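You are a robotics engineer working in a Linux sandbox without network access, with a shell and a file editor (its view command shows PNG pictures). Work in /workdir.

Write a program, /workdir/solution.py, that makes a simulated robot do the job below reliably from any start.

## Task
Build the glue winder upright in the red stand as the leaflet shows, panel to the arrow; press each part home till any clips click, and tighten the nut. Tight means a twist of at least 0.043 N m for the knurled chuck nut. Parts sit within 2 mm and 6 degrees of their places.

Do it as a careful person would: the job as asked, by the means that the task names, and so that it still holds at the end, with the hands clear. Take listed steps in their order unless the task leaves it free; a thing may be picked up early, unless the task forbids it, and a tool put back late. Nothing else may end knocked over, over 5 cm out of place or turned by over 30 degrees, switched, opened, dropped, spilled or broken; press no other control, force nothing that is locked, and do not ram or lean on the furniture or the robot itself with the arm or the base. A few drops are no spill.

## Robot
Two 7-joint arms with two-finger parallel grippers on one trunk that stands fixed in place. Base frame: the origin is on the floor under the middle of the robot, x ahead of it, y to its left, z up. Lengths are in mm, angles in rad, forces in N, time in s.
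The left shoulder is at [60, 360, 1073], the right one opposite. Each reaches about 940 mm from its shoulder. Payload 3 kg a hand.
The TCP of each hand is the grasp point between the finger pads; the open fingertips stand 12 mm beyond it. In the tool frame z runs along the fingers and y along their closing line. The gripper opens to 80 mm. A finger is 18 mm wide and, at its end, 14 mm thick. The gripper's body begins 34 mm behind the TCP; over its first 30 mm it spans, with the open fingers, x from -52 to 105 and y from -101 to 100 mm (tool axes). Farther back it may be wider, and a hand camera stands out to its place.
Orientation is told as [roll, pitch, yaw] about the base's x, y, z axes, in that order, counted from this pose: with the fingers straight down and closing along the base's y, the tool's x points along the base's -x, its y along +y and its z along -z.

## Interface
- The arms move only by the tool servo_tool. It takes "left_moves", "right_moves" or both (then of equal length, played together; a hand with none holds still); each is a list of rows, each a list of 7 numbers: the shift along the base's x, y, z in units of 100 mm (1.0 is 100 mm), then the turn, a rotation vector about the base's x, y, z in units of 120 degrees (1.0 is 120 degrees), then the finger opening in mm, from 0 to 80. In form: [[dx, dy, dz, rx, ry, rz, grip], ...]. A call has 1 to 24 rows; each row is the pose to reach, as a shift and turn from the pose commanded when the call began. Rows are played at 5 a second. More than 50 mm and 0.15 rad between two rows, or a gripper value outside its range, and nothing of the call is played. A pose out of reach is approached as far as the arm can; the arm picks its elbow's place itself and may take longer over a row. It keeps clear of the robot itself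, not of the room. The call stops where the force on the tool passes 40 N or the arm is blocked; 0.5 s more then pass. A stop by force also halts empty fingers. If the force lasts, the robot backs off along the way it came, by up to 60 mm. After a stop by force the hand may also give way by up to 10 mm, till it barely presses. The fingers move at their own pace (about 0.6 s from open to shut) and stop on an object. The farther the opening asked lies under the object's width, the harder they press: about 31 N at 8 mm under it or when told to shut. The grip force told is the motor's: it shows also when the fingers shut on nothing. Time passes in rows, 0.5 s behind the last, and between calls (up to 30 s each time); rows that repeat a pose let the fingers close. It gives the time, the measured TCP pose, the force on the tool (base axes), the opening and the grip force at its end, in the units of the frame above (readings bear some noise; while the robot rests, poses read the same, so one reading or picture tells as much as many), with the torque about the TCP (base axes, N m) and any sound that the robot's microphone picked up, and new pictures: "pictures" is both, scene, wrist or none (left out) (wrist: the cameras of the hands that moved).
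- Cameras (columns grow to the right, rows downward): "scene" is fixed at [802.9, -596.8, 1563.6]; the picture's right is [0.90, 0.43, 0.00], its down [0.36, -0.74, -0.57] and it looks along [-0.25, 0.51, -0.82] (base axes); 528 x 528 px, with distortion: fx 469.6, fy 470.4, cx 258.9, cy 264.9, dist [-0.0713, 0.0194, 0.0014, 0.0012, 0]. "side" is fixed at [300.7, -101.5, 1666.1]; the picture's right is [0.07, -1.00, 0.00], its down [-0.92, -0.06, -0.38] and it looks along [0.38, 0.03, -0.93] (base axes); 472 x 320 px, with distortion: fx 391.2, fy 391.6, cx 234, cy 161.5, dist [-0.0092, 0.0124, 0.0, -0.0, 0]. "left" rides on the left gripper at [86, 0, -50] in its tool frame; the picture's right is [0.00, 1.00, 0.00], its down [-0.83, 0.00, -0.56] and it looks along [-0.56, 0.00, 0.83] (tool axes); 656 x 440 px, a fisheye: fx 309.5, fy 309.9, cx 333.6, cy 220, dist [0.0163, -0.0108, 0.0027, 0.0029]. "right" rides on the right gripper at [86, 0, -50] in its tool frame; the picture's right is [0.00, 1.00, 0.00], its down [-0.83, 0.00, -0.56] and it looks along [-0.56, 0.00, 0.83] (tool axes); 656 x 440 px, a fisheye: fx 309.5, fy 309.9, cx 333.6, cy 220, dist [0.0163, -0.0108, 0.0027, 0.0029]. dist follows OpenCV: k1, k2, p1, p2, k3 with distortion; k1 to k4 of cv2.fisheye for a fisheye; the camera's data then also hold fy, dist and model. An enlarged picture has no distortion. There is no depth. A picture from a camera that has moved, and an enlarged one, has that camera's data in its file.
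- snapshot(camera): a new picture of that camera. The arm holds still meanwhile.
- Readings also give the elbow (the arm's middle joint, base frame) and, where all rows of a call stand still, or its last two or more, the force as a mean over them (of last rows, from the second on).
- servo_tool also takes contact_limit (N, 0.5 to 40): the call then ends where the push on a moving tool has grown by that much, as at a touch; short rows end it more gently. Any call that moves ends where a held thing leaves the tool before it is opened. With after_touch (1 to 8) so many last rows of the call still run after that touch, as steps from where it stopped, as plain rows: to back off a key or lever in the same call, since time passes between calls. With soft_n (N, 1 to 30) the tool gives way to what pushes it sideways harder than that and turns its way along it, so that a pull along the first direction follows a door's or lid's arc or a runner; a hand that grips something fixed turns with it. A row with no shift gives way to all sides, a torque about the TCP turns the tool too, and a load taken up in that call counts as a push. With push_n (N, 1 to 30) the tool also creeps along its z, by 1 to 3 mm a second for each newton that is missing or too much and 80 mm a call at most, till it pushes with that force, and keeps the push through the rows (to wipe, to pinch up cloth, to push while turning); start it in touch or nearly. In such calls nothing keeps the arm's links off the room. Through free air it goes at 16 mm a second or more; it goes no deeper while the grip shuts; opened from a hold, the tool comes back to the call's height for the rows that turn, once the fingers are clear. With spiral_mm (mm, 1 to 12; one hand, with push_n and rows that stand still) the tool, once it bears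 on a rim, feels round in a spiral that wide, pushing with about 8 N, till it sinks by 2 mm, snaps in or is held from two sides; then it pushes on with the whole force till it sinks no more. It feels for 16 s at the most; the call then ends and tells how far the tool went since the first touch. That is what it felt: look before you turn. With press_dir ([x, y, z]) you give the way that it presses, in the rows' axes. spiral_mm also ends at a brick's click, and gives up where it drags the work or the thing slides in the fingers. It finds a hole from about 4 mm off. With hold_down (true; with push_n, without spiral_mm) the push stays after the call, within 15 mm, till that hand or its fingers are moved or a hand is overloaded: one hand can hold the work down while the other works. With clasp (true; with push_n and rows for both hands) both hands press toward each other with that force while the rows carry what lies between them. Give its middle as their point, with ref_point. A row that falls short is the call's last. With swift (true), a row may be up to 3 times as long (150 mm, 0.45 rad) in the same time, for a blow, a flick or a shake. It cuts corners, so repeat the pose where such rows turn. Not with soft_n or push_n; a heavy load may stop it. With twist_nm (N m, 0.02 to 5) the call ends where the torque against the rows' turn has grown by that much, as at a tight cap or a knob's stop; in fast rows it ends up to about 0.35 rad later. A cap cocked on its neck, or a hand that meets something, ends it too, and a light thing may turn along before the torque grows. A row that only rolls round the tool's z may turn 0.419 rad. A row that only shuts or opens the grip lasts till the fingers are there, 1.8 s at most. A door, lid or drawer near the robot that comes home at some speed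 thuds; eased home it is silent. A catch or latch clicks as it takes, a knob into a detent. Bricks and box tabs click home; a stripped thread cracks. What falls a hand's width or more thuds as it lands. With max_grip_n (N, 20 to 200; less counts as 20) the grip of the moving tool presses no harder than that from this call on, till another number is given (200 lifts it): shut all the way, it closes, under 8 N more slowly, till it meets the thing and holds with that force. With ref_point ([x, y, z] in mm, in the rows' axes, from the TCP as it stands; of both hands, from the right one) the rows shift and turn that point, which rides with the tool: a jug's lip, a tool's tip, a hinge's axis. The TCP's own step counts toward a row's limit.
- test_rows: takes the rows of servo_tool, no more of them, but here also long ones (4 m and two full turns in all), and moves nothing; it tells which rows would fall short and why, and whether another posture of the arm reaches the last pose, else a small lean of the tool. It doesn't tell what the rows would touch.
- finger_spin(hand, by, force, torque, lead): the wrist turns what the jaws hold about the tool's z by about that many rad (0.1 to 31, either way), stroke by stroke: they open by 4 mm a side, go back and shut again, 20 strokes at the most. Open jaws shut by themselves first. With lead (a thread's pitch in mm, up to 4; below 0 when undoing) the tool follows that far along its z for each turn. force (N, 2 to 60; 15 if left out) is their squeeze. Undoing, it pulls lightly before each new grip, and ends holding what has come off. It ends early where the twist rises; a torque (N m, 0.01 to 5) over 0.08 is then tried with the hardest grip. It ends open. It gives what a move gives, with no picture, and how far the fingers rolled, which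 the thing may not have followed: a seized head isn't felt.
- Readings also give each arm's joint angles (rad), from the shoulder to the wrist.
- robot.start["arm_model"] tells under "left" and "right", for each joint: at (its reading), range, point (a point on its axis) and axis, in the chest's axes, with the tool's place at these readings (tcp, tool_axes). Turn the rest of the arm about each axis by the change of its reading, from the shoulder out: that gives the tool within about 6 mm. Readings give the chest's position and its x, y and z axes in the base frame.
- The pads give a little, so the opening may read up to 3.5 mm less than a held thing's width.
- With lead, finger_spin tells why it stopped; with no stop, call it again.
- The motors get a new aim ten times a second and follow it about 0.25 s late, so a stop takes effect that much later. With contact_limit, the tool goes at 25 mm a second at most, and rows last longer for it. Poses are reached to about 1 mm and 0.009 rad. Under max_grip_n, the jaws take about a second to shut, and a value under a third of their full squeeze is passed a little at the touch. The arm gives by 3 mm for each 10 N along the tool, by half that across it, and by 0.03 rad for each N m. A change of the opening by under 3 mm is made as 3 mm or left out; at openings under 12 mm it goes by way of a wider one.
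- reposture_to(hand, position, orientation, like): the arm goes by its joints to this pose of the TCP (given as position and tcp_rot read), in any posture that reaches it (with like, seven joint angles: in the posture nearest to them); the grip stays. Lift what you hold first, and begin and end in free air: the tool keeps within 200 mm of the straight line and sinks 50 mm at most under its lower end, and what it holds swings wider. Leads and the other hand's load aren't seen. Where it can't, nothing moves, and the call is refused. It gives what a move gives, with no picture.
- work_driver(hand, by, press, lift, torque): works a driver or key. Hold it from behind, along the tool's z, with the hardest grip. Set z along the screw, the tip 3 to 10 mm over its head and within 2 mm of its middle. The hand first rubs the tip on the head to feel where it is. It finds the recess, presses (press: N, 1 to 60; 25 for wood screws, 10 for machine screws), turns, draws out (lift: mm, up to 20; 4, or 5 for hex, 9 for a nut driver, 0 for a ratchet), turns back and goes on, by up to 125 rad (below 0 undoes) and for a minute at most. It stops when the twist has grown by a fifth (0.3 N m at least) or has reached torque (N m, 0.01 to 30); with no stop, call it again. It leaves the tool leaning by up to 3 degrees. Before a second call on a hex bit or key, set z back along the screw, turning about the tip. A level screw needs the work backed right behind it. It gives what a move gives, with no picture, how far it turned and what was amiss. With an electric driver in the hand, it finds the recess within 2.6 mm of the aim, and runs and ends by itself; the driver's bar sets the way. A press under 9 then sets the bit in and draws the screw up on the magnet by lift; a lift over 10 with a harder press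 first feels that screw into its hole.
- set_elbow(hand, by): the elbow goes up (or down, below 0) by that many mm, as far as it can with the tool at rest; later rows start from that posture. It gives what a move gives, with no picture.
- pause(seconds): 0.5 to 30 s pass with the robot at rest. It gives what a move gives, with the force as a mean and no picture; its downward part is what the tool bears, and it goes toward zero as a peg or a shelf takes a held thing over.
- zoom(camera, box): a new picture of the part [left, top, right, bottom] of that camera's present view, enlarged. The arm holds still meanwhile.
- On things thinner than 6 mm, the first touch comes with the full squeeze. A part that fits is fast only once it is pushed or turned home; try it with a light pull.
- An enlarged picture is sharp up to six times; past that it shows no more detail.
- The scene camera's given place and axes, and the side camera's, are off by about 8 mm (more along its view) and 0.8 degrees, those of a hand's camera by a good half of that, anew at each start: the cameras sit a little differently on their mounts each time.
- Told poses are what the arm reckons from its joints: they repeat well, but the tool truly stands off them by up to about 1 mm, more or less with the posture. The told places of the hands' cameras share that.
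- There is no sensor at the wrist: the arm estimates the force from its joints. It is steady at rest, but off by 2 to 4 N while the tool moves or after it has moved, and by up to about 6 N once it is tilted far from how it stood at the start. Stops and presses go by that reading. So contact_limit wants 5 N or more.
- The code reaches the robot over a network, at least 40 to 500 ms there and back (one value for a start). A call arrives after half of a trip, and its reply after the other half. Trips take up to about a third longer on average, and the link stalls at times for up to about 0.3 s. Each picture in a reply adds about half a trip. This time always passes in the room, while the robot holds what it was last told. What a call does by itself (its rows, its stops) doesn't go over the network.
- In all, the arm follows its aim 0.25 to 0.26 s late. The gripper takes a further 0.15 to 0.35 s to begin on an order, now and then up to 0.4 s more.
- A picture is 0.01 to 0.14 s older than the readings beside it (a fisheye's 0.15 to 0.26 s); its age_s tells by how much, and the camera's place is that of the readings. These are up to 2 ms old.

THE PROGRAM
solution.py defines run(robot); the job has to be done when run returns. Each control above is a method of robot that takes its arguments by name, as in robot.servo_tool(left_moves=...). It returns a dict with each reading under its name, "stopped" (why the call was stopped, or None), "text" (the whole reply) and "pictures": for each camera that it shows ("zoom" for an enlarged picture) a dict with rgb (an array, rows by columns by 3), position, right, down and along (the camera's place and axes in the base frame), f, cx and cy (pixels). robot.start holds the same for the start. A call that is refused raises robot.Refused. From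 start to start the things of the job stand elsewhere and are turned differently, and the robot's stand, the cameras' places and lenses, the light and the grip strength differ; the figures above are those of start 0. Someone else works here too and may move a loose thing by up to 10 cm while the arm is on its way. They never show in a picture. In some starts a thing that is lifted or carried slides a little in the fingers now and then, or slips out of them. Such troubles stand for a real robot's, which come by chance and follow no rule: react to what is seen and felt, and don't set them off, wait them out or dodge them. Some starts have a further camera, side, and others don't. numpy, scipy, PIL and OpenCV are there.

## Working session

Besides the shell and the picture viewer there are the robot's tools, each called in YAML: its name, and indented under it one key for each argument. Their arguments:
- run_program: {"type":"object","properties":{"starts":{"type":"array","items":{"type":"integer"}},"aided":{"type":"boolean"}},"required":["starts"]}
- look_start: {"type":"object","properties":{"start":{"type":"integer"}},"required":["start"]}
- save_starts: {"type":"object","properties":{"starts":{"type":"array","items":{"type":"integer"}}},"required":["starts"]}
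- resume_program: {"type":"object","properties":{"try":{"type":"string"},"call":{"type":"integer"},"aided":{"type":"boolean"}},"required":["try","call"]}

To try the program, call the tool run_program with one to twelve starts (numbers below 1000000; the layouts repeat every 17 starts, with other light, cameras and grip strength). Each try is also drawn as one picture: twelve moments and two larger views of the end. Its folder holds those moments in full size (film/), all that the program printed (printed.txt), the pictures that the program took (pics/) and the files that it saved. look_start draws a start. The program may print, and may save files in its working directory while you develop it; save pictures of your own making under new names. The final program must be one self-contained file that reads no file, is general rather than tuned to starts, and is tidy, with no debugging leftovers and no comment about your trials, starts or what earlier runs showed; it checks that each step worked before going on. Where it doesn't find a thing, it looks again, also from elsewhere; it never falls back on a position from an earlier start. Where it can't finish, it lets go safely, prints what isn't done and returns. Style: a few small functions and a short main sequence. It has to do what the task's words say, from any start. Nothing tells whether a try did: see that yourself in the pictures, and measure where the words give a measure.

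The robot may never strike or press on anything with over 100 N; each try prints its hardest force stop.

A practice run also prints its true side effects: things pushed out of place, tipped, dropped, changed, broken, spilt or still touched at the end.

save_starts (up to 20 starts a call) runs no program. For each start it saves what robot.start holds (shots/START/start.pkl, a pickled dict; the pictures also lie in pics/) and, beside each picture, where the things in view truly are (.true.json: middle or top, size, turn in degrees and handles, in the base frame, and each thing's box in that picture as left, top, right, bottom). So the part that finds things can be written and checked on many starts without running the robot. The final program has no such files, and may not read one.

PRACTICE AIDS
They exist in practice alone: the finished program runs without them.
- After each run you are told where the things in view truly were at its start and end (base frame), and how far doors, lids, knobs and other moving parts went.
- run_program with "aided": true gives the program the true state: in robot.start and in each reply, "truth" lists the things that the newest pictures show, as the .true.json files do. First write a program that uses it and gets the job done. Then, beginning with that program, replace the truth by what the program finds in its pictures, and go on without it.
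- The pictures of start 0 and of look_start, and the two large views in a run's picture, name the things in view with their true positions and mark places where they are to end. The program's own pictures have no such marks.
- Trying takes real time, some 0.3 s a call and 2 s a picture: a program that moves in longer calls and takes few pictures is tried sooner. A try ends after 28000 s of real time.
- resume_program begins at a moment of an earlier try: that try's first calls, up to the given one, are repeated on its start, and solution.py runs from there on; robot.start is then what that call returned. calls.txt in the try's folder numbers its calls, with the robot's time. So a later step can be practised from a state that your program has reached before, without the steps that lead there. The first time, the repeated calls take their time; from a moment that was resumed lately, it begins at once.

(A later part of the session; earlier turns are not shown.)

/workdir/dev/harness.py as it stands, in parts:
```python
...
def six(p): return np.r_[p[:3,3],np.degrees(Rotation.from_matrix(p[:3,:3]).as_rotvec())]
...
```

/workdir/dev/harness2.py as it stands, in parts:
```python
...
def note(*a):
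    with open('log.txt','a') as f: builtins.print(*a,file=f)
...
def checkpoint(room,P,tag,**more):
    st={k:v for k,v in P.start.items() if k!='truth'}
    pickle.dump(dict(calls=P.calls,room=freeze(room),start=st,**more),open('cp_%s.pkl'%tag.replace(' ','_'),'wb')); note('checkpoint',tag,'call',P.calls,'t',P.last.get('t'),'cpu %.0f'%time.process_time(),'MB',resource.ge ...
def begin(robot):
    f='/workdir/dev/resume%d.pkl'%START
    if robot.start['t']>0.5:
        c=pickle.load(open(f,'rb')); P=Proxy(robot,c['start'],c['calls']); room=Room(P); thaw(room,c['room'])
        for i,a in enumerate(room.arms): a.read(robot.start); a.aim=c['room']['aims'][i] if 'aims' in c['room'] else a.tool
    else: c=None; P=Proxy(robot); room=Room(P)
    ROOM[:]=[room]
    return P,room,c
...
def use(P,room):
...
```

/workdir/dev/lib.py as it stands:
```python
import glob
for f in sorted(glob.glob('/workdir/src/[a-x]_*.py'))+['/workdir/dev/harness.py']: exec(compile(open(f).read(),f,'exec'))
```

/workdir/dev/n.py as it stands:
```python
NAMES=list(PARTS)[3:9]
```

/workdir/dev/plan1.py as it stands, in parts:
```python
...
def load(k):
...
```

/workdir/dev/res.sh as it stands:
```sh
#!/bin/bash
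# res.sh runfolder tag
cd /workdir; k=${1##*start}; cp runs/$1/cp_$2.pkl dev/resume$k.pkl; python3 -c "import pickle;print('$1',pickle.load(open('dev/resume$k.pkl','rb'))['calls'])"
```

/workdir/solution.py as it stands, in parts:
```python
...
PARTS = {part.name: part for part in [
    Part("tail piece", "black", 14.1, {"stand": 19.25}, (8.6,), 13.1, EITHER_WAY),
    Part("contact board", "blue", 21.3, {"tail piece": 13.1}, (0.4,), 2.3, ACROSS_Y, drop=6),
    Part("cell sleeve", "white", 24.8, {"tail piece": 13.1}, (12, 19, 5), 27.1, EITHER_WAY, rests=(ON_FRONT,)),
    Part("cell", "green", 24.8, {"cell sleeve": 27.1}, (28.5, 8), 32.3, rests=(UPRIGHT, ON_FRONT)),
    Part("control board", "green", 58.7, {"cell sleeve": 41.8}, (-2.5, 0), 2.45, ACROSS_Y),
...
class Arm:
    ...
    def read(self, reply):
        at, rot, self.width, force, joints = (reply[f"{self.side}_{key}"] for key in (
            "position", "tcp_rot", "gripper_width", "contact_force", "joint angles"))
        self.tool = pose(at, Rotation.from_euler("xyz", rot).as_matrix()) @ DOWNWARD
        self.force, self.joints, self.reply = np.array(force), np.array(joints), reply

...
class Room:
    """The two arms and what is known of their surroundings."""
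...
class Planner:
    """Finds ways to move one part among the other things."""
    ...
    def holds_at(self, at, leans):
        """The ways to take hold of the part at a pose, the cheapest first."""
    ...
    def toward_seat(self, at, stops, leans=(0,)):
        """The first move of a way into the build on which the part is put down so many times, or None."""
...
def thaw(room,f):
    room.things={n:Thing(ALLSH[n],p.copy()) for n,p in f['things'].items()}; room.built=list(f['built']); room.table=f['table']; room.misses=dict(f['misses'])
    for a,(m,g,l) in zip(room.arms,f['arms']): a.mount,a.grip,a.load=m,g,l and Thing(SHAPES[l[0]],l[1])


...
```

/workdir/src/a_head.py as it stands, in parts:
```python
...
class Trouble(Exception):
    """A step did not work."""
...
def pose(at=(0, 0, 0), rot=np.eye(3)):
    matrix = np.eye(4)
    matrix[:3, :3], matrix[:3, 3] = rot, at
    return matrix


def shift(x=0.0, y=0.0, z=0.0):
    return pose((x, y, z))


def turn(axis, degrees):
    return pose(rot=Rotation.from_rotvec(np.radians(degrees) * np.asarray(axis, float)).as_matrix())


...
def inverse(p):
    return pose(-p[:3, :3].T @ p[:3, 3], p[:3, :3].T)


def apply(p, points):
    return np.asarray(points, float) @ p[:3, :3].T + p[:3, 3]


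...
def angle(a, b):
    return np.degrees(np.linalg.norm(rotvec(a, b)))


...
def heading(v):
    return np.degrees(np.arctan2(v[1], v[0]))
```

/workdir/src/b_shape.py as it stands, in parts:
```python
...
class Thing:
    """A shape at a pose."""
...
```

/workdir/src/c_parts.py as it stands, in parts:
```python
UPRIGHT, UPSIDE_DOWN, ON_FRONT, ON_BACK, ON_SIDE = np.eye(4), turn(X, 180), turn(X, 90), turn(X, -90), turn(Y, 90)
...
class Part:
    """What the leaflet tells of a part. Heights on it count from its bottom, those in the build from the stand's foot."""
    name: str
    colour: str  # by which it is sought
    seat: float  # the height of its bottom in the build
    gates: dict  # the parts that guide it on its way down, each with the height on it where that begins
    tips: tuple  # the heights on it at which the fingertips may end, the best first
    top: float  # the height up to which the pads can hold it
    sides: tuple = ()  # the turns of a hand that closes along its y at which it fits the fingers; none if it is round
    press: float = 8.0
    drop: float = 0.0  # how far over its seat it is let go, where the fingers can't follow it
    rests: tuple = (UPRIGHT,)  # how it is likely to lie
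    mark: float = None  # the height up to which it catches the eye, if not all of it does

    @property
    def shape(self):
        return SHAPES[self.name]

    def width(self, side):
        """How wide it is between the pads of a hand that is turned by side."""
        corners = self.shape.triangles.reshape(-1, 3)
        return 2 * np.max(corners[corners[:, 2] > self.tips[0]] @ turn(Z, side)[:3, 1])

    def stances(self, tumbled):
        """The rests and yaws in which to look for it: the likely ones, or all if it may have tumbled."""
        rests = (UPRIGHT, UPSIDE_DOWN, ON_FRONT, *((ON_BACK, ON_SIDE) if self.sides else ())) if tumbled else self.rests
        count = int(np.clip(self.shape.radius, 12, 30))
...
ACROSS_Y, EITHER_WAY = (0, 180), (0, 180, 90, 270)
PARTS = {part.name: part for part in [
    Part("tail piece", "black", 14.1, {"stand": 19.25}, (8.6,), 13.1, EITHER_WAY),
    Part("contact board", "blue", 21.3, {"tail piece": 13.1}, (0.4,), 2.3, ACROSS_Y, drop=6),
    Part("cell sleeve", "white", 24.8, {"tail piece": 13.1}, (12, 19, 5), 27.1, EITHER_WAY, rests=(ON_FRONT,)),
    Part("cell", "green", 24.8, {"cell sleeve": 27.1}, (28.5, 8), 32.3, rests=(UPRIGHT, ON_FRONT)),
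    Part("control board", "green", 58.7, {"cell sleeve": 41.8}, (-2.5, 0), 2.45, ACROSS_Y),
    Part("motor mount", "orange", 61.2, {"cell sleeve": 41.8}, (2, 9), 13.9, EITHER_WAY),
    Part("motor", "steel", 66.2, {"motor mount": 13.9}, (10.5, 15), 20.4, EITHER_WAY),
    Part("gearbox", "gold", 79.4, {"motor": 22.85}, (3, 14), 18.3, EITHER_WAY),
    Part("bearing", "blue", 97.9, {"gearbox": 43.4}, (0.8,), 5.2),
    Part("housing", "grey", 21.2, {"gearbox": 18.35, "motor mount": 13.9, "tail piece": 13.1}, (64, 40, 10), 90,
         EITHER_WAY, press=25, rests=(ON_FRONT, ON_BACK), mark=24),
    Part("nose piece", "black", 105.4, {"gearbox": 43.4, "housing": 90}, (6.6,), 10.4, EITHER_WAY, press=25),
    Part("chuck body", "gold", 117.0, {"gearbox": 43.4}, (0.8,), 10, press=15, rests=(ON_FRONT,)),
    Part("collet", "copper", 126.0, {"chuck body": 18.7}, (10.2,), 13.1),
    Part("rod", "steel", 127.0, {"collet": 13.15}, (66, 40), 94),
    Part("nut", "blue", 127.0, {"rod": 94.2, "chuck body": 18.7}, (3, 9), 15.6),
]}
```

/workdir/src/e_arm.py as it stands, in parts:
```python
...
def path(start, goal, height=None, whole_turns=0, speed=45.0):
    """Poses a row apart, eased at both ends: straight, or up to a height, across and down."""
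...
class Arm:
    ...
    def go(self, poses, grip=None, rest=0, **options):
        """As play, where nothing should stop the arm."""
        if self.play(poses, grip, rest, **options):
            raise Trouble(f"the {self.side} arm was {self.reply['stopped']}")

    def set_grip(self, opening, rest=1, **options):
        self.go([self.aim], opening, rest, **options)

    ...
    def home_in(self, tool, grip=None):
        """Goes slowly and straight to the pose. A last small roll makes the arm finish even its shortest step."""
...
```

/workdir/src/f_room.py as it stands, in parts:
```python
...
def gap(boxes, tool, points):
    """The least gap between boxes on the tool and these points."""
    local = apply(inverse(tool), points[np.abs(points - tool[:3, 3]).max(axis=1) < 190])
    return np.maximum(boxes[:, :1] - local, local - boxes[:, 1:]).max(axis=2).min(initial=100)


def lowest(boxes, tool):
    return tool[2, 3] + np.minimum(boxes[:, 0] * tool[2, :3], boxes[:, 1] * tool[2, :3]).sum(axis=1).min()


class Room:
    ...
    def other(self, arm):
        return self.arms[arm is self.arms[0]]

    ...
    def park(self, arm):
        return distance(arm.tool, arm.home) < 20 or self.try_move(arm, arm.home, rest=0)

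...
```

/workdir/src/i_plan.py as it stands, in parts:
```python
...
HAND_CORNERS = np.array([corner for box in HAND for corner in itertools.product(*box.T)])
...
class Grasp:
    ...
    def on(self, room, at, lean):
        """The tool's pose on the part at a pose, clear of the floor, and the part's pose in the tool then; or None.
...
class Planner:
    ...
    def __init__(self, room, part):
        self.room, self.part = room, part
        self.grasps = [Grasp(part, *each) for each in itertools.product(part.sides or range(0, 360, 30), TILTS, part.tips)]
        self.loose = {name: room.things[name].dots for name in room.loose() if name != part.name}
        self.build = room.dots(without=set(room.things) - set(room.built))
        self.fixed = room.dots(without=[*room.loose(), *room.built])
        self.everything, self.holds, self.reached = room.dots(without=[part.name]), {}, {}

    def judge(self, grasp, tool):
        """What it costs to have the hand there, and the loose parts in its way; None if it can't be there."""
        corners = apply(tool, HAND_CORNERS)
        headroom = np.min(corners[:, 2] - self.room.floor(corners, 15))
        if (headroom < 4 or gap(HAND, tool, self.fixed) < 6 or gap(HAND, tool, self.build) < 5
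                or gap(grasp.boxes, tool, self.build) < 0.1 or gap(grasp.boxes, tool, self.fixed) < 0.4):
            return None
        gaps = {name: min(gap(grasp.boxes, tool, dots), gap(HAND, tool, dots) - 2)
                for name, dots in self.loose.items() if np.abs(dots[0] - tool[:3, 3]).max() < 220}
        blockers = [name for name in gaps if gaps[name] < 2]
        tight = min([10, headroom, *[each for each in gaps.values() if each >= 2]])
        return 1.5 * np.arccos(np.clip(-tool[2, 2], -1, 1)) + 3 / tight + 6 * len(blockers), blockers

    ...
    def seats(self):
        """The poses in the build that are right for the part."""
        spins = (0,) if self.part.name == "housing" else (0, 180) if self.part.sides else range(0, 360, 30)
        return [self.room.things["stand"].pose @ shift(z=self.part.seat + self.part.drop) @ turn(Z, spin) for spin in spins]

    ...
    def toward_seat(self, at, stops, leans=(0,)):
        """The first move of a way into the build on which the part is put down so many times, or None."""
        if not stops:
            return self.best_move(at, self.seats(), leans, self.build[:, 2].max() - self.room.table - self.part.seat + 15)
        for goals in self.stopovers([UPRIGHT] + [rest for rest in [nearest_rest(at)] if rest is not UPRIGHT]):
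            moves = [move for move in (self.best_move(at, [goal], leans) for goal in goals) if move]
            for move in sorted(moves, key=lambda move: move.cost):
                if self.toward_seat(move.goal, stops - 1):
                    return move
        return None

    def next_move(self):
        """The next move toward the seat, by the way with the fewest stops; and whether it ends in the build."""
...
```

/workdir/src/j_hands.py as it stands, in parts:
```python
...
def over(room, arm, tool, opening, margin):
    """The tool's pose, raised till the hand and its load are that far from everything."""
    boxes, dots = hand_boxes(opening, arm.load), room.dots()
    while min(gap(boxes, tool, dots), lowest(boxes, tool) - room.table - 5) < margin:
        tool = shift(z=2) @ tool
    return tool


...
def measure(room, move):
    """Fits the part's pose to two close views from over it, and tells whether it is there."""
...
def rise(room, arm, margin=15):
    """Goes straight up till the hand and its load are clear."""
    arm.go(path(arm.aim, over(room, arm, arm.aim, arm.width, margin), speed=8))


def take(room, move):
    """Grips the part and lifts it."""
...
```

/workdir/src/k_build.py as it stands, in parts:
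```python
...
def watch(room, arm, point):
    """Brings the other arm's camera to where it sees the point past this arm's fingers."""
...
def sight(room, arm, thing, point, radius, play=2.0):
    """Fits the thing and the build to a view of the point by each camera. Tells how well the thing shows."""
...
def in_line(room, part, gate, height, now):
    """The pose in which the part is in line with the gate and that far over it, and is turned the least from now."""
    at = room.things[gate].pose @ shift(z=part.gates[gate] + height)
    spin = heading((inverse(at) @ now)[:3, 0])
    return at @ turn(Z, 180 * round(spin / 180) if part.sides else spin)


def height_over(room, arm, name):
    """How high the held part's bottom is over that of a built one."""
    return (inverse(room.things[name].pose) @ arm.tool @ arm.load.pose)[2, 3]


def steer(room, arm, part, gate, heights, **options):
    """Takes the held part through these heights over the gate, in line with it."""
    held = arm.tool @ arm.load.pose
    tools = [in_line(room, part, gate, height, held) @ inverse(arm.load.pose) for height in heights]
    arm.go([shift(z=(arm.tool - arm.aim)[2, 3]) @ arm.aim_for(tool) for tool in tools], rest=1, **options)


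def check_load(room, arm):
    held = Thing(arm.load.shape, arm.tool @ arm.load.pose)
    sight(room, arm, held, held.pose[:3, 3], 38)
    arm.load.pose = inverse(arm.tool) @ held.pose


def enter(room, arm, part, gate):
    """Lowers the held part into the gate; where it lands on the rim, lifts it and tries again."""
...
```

View /tmp/a.jpg

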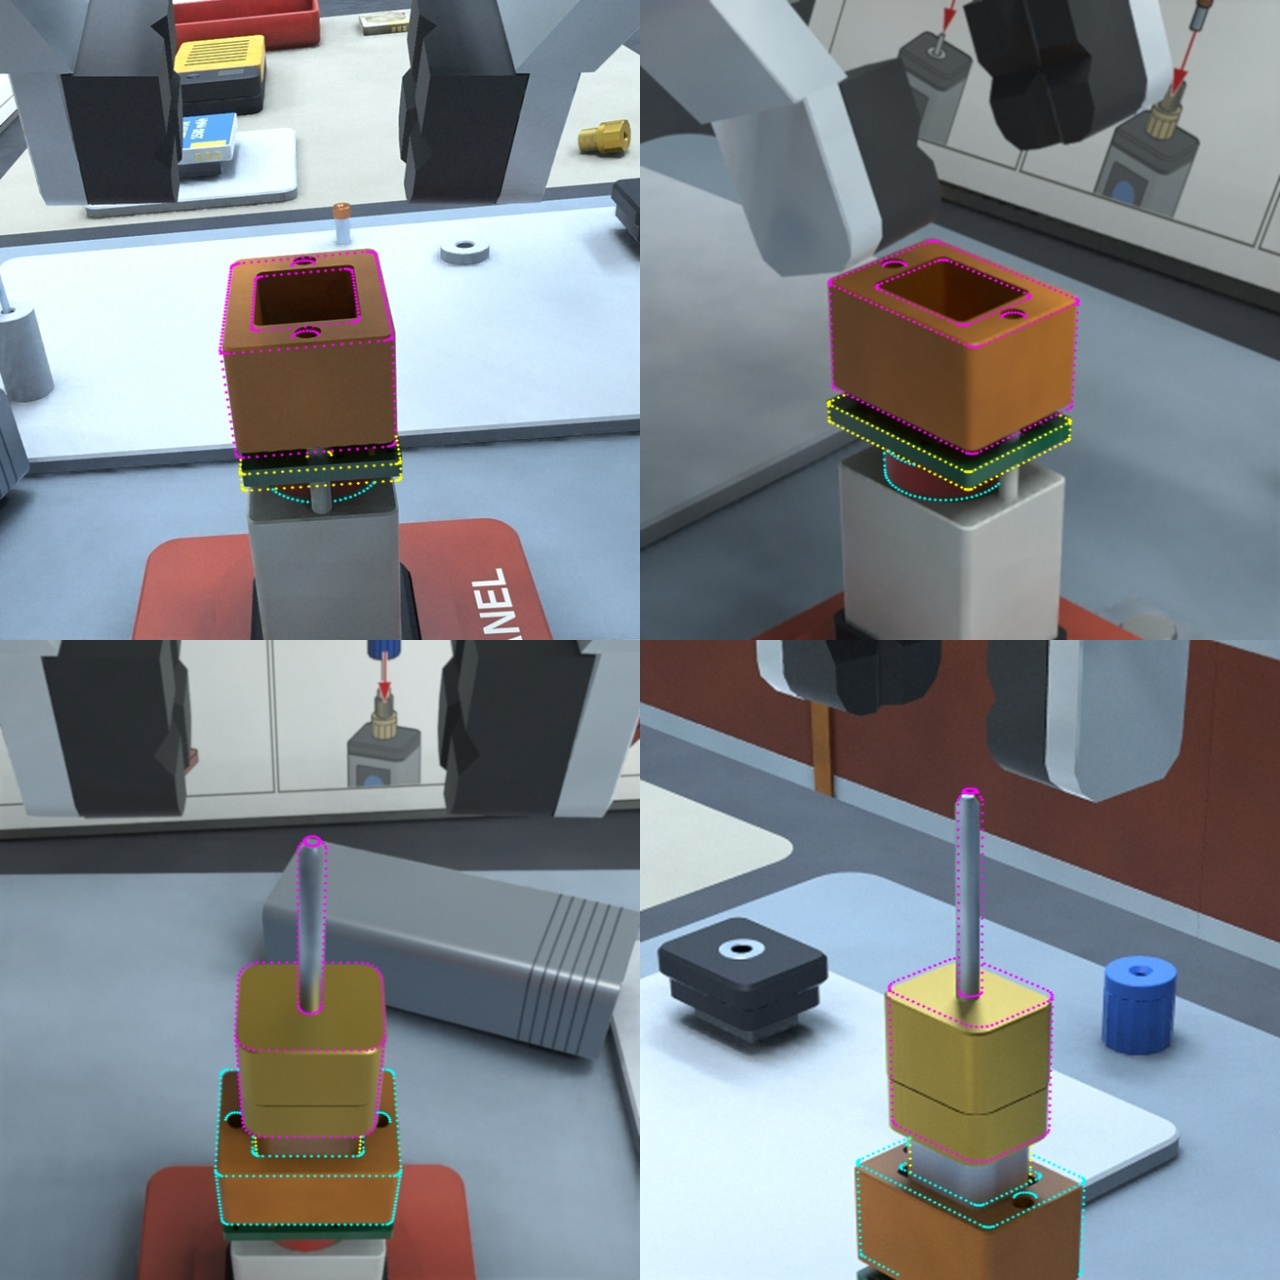

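```bash
cd /workdir; python3 - <<'EOF'
s=open('dev/harness2.py').read()
s=s.replace("def begin(robot):\n","def begin(robot):\n    import signal\n    def boom(*a): raise SystemExit('WATCHDOG')\n    signal.signal(signal.SIGALRM,boom); signal.alarm(globals().get('WATCH',900))\n")
open('dev/harness2.py','w').write(s)
EOF
cat > dev/plan3.py <<'EOF'
exec(open('/workdir/dev/lib.py').read())
import types,signal
signal.alarm(60)
c=pickle.load(open('runs/023_start0/cp_gearbox.pkl','rb')); room=Room(types.SimpleNamespace(start=c['start'])); thaw(room,c['room'])
p=Planner(room,PARTS['bearing']); at=room.things['bearing'].pose
t0=time.time(); print(p.toward_seat(at,0),time.time()-t0, len(p.holds_at(at,(0,))))
EOF
timeout 100 python3 dev/plan3.py; ls -la --time-style=full-iso runs/022_start0/{solution.py,log.txt} runs/023_start0/{solution.py,log.txt}
```

```text
None 3.845017194747925 182
-rw-r--r-- 1 agent agent  3470 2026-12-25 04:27:56.848598386 +0000 runs/022_start0/log.txt
-rw-r--r-- 1 agent agent 81108 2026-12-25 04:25:25.440240771 +0000 runs/022_start0/solution.py
-rw-r--r-- 1 agent agent  6585 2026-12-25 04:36:10.247658506 +0000 runs/023_start0/log.txt
-rw-r--r-- 1 agent agent 81130 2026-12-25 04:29:15.735088302 +0000 runs/023_start0/solution.py
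```

```bash
cd /workdir; python3 - <<'EOF'
s=open('src/c_parts.py').read()
s=s[:s.index('PARTS = {')]+'''PARTS = {part.name: part for part in [
    Part("tail piece", "black", 14.1, {"stand": 19.25}, (8.6,), 13.1, EITHER_WAY),
    Part("contact board", "blue", 7.1, {"tail piece": 13.1}, (0.4,), 2.3, ACROSS_Y, drop=6),
    Part("cell sleeve", "white", 9.5, {"tail piece": 13.1}, (12, 19, 5), 27.1, EITHER_WAY, rests=(ON_FRONT,)),
    Part("cell", "green", 0.8, {"cell sleeve": 27.1}, (28.5, 8), 32.3, rests=(UPRIGHT, ON_FRONT)),
    Part("control board", "green", 34.0, {"cell sleeve": 41.8}, (-2.5, 0), 2.45, ACROSS_Y),
    Part("motor mount", "orange", 37.0, {"cell sleeve": 41.8}, (2, 9), 13.9, EITHER_WAY),
    Part("motor", "steel", 5.1, {"motor mount": 13.9}, (10.5, 15), 20.4, EITHER_WAY),
    Part("gearbox", "gold", 15.5, {"motor": 22.85}, (3, 14), 18.3, EITHER_WAY),
    Part("bearing", "blue", 18.4, {"gearbox": 43.4}, (0.8,), 5.2),
    Part("housing", "grey", 7.1, {"gearbox": 18.35, "motor mount": 13.9, "tail piece": 13.1}, (64, 40, 10), 90,
         EITHER_WAY, rests=(ON_FRONT, ON_BACK), mark=24),
    Part("nose piece", "black", 84.15, {"gearbox": 43.4, "housing": 90}, (6.6,), 10.4, EITHER_WAY),
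    Part("chuck body", "gold", 35.0, {"gearbox": 43.4}, (0.8,), 10, rests=(ON_FRONT,)),
    Part("collet", "copper", 9.3, {"chuck body": 18.7}, (10.2,), 13.1),
    Part("rod", "steel", 1.0, {"collet": 13.15}, (66, 40), 94),
    Part("nut", "blue", 10.0, {"rod": 94.2, "chuck body": 18.7}, (3, 9), 15.6),
]}
'''
s=s.replace("# the height of its bottom in the build","# the height of its bottom over that of its last gate")
s=s.replace('''    def width(self''','''    @property
    def base(self):
        return list(self.gates)[-1]

    def width(self''')
open('src/c_parts.py','w').write(s)
s=open('src/i_plan.py').read()
s=s.replace("self.build[:, 2].max() - self.room.table - self.part.seat + 15)","self.build[:, 2].max() - self.seats()[0][2, 3] + 15)")
s=s.replace('self.room.things["stand"].pose @ shift(z=self.part.seat','self.room.things[self.part.base].pose @ shift(z=self.part.seat')
s=s.replace("        corners = apply(tool, HAND_CORNERS)\n","""        self.patience -= 1
        if self.patience < 0:
            raise Trouble(f"no way was found to move the {self.part.name}")
        corners = apply(tool, HAND_CORNERS)
""")
s=s.replace("self.room, self.part = room, part\n","self.room, self.part, self.patience = room, part, 30000\n")
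open('src/i_plan.py','w').write(s)
s=open('src/j_hands.py').read()
s=s.replace('''    while min(gap(boxes, tool, dots), lowest(boxes, tool) - room.table - 5) < margin:
        tool = shift(z=2) @ tool
    return tool''','''    for _ in range(150):
        if min(gap(boxes, tool, dots), lowest(boxes, tool) - room.table - 5) >= margin:
            break
        tool = shift(z=2) @ tool
    return tool''')
open('src/j_hands.py','w').write(s)
EOF
cat > dev/e5.py <<'EOF'
def press(P,room,arm,part,force):
    base=arm.force.copy()
    for i in range(25):
        push=arm.force-base
        if push[2]>force or height_over(room,arm,part.base)<part.seat-6: break
        arm.go([pose(np.r_[push[:2]/8*(push[2]>3),-np.clip((force-push[2])/3.3,1.2,2.5)])@arm.aim],rest=1)
        note('   press h %.2f lag %.2f'%(height_over(room,arm,part.base),(arm.tool-arm.aim)[2,3]),arm.force-base,(inverse(room.things['stand'].pose)@arm.tool@arm.load.pose)[:2,3],arm.width)
def bring(P,room,name):
    part=PARTS[name]
    for _ in range(3):
        move,last=Planner(room,part).next_move(); arm=move.arm
        note(name,arm.side,move.grasp.side,move.grasp.tilt,last,move.blockers)
        room.park(room.other(arm))
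        measure(room,move)
        move,last=Planner(room,part).next_move()
        if move.arm is not arm or angle(move.tool,arm.tool)>10: note('again',move.arm.side,move.grasp.side,move.grasp.tilt); arm=move.arm; room.park(room.other(arm)); measure(room,move); move.tool,move.load=move.grasp.on(room,room.things[name].pose,move.lean)
        take(room,move); note('width',arm.width,'of',move.grasp.width)
        if last: break
        tool=move.goal@inverse(arm.load.pose); room.move(arm,over(room,arm,tool,arm.width,12)); arm.home_in(tool); arm.set_grip(move.grasp.opening,2)
        room.things[name]=Thing(part.shape,arm.tool@arm.load.pose); arm.load=None; rise(room,arm)
    goal=in_line(room,part,list(part.gates)[0],8,move.goal)
    room.move(arm,over(room,arm,goal@inverse(arm.load.pose),arm.width,7)); watch(room,arm,goal[:3,3]); check_load(room,arm)
    checkpoint(room,P,'over '+name,side=arm.side,opening=move.grasp.opening)
    return arm,move.grasp.opening
def fit_in(P,room,name,arm,opening,force=12):
    part=PARTS[name]
    for i,(gate,height) in enumerate(part.gates.items()):
        h=height_over(room,arm,gate)-height; steer(room,arm,part,gate,np.linspace(h,3,int(abs(h)/4)+2))
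        if not part.drop: enter(room,arm,part,gate)
    if part.drop:
        check_load(room,arm); steer(room,arm,part,gate,(3,1.5,0,-.5))
    else:
        h=height_over(room,arm,gate)
        if h>part.seat+6: steer(room,arm,part,gate,np.linspace(h,part.seat+4,int((h-part.seat)/4)+2)-height)
        press(P,room,arm,part,force)
        arm.go(path(arm.aim,shift(z=-.5)@arm.tool,speed=3))
    thing=Thing(part.shape,shift(z=-part.drop)@arm.tool@arm.load.pose)
    arm.set_grip(opening,2); arm.load=None; room.things[name]=thing; rise(room,arm,8)
    sight(room,arm,thing,thing.middle,38); room.built.append(name)
    spin=heading((inverse(room.things['stand'].pose)@thing.pose)[:3,0]); thing.pose=thing.pose@turn(Z,-(180*round(spin/180) if part.sides else spin))
    note('SEATED',name,six(inverse(room.things[part.base].pose)@thing.pose))
    checkpoint(room,P,name)
def run(robot):
    P,room,c=begin(robot); use(P,room)
    for name in room.built[1:]:
        thing=room.things[name]; spin=heading((inverse(room.things['stand'].pose)@thing.pose)[:3,0]); thing.pose=thing.pose@turn(Z,-(180*round(spin/180) if PARTS[name].sides else spin))
    for name in [n for n in PARTS if n not in room.built][:COUNT]:
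        held=[a for a in room.arms if a.load]
        fit_in(P,room,name,*((held[0],c['opening']) if held else bring(P,room,name)),FORCE)
EOF
echo "COUNT=9;FORCE=30;WATCH=1000" > dev/n.py; dev/res.sh 022_start0 over_cell_sleeve; dev/mk.sh dev/harness2.py dev/n.py dev/e5.py
```

```text
022_start0 155
```

resume_program:
  try: "022_start0"
  call: 155

```text
start 0: the program crashed; ended at 352 s after 43 calls; force stops 0; side effects: gr rest left is still touched; picture: runs/024_start0/film.png
truly, at the start (base frame, mm): tail piece middle [647.0, 50.0, 752.0], turned -79.0 degrees; blue contact board middle [506.0, -57.0, 754.0], turned -43.0 degrees; round cell middle [392.0, -25.0, 748.0], turned -52.0 degrees; green control board middle [541.0, 85.0, 754.0], turned -43.0 degrees; drive motor middle [582.0, -88.0, 751.0], turned -93.0 degrees; gearbox middle [595.0, -139.0, 761.0], turned -68.0 degrees; ball bearing middle [666.0, -225.0, 755.0], turned -45.0 degrees; winding rod middle [804.0, -88.0, 792.0], turned -45.0 degrees; cell sleeve middle [511.0, -163.0, 750.0], turned -99.0 degrees; motor mount middle [666.0, 112.0, 751.0], turned 6.0 degrees; tool housing middle [763.0, -18.0, 756.0], turned -158.0 degrees; nose piece middle [716.0, -274.0, 756.0], turned -45.0 degrees; chuck body middle [786.0, -365.0, 746.0], turned 10.0 degrees; knurled chuck nut middle [628.0, -275.0, 748.0], turned -78.0 degrees; grey parts board middle [547.0, 39.0, 746.0], turned -43.0 degrees; leaflet middle [843.0, 135.0, 873.0], turned -41.0 degrees
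truly, at the end (base frame, mm): tail piece middle [665.0, -63.0, 761.0], turned -45.0 degrees; blue contact board middle [665.0, -63.0, 763.0], turned -45.0 degrees; round cell middle [467.0, 21.0, 753.0], turned -60.0 degrees; green control board middle [541.0, 85.0, 754.0], turned -43.0 degrees; drive motor middle [582.0, -88.0, 751.0], turned -93.0 degrees; gearbox middle [595.0, -139.0, 761.0], turned -68.0 degrees; ball bearing middle [666.0, -225.0, 755.0], turned -45.0 degrees; winding rod middle [804.0, -88.0, 792.0], turned -45.0 degrees; cell sleeve middle [665.0, -63.0, 785.0], turned -45.0 degrees; motor mount middle [666.0, 112.0, 751.0], turned 6.0 degrees; tool housing middle [763.0, -18.0, 756.0], turned -158.0 degrees; nose piece middle [716.0, -274.0, 756.0], turned -45.0 degrees; chuck body middle [786.0, -365.0, 746.0], turned 10.0 degrees; knurled chuck nut middle [628.0, -275.0, 748.0], turned -78.0 degrees; grey parts board middle [547.0, 39.0, 746.0], turned -43.0 degrees; grey parts board middle [760.0, -180.0, 754.0], turned -45.0 degrees
Traceback (most recent call last):
  File "solution.py", line 1491, in run
    fit_in(P,room,name,*((held[0],c['opening']) if held else bring(P,room,name)),FORCE)
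                                                             ~~~~~^^^^^^^^^^^^^
  File "solution.py", line 1459, in bring
    take(room,move); note('width',arm.width,'of',move.grasp.width)
    ~~~~^^^^^^^^^^^
  File "solution.py", line 1280, in take
    arm.home_in(move.tool)
    ~~~~~~~~~~~^^^^^^^^^^^
  File "solution.py", line 766, in home_in
    self.go([*path(self.aim, aim @ turn(Z, 1.2), speed=4), aim], grip, rest=1, contact_limit=8)
    ~~~~~~~^^^^^^^^^^^^^^^^^^^^^^^^^^^^^^^^^^^^^^^^^^^^^^^^^^^^^^^^^^^^^^^^^^^^^^^^^^^^^^^^^^^^
  File "solution.py", line 753, in go
    raise Trouble(f"the {self.side} arm was {self.reply['stopped']}")
<run_path>.Trouble: the right arm was stopped in row 3 (right hand): the force on the tool changed by as much as was asked; the commanded pose now lies on the row's line, as far along as the tool got
```

```bash
cd /workdir; cat runs/024_start0/log.txt | grep -v checkpoint | sed 's/ last \[[^]]*\]//; s/ build \[[^]]*\]//; s/  */ /g' | cut -c1-220
```

```text
 sight 158 moved [-0.07 -0.01 0.04 -0. 0.02 -0.05] in stand [ 0.09 0.34 30.08 0.07 0.39 -0.3 ] [0.49 0.64]
 peck tail piece [ 0.32 -0.1 10.83 -0.02 -0.07 0.22] h -2.27 [-0.9 -0.8 1.2]
 press h 10.53 lag 2.93 [-0.9 -0.7 4.6] [0.46 0.26] 19.0
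 press h 10.43 lag 5.33 [-0.1 -0.5 8.2] [0.44 0.35] 19.0
 press h 10.13 lag 7.53 [-1.3 -1.2 11.9] [0.37 0.62] 19.0
 press h 10.03 lag 9.93 [-4.2 -3.2 18.3] [0.33 0.66] 19.0
 press h 9.23 lag 11.63 [-3.6 -0.5 20.7] [0.18 0.81] 19.0
 press h 9.23 lag 14.13 [-4.5 -1.6 26.2] [0.2 0.81] 19.0
 press h 9.23 lag 15.33 [-2.7 -0.6 28. ] [0.16 0.84] 19.0
 press h 9.13 lag 16.43 [-3. -1.1 29.9] [0.16 0.84] 19.0
 press h 9.13 lag 17.63 [-3.5 -2.7 32.1] [0.11 0.86] 19.0
 sight 173 moved [ 0.25 -0.04 -0. 0.13 0.73 -0.01] in stand [ 0.22 0.46 23.65 0.42 0.26 0.1 ] [0.43 0.61]
SEATED cell sleeve [-0.11 0.22 9.5 0.34 0.14 0.12]
cell right 90 90 False []
 measure cell True moved [-0.34 -0.08 0.64] 178.4 [405.37 -14.13 747.28 -46.77 -96.31 96.32] low -0.64 
width 14.8 of 16.45
cell right 270 60 True []
 measure cell True moved [ 0.11 -0.06 0.91] 0.4 [481.19 29.89 752.58 -52.25 -90.87 90.87] low -0.34 
 # 198 servo_tool stopped in row 3 (right hand): the force on the tool changed by as much as was asked; the commanded pose now lies on the row's line, as far along as the tool got right joints allow a turn about the tool
```

```bash
cd /workdir; ls; wc -l src/*.py dev/*.py; cat dev/mk.sh dev/res.sh
```

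```text
dev
pics
runs
shots
solution.py
src
start0
summ.py
    72 src/a_head.py
   150 src/b_shape.py
    95 src/c_models.py
    59 src/c_parts.py
   191 src/d_vision.py
    69 src/d_wsearch.py
   153 src/e_arm.py
   147 src/f_room.py
   121 src/h_survey.py
   172 src/i_plan.py
    57 src/j_hands.py
    68 src/k_build.py
    70 dev/base0.py
    11 dev/board.py
    25 dev/cal1.py
    38 dev/cal2.py
    17 dev/cal3.py
    35 dev/col1.py
    14 dev/crop1.py
    22 dev/det1.py
    26 dev/det2.py
    22 dev/det3.py
    14 dev/det4.py
    24 dev/e1.py
    30 dev/e2.py
     9 dev/e3.py
     6 dev/e4.py
    49 dev/e5.py
    18 dev/e6.py
    97 dev/fitdims.py
    31 dev/harness.py
    56 dev/harness2.py
    25 dev/lay.py
     6 dev/leaf.py
     2 dev/lib.py
     9 dev/m1.py
     9 dev/m2.py
    19 dev/m3.py
    10 dev/mont.py
     1 dev/n.py
    37 dev/plan1.py
    12 dev/plan2.py
     6 dev/plan3.py
    18 dev/rect.py
    15 dev/rib.py
    53 dev/specs.py
     1 dev/stands.py
    20 dev/tri.py
    18 dev/tri2.py
    20 dev/tri3.py
    31 dev/tri4.py
    22 dev/tri5.py
    13 dev/tri6.py
    24 dev/tri7.py
     5 dev/v.py
  2344 total
#!/bin/bash
cd /workdir; cat src/[a-x]_*.py dev/harness.py "$@" > /workdir/solution.py
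#!/bin/bash
# res.sh runfolder tag
cd /workdir; k=${1##*start}; cp runs/$1/cp_$2.pkl dev/resume$k.pkl; python3 -c "import pickle;print('$1',pickle.load(open('dev/resume$k.pkl','rb'))['calls'])"
```

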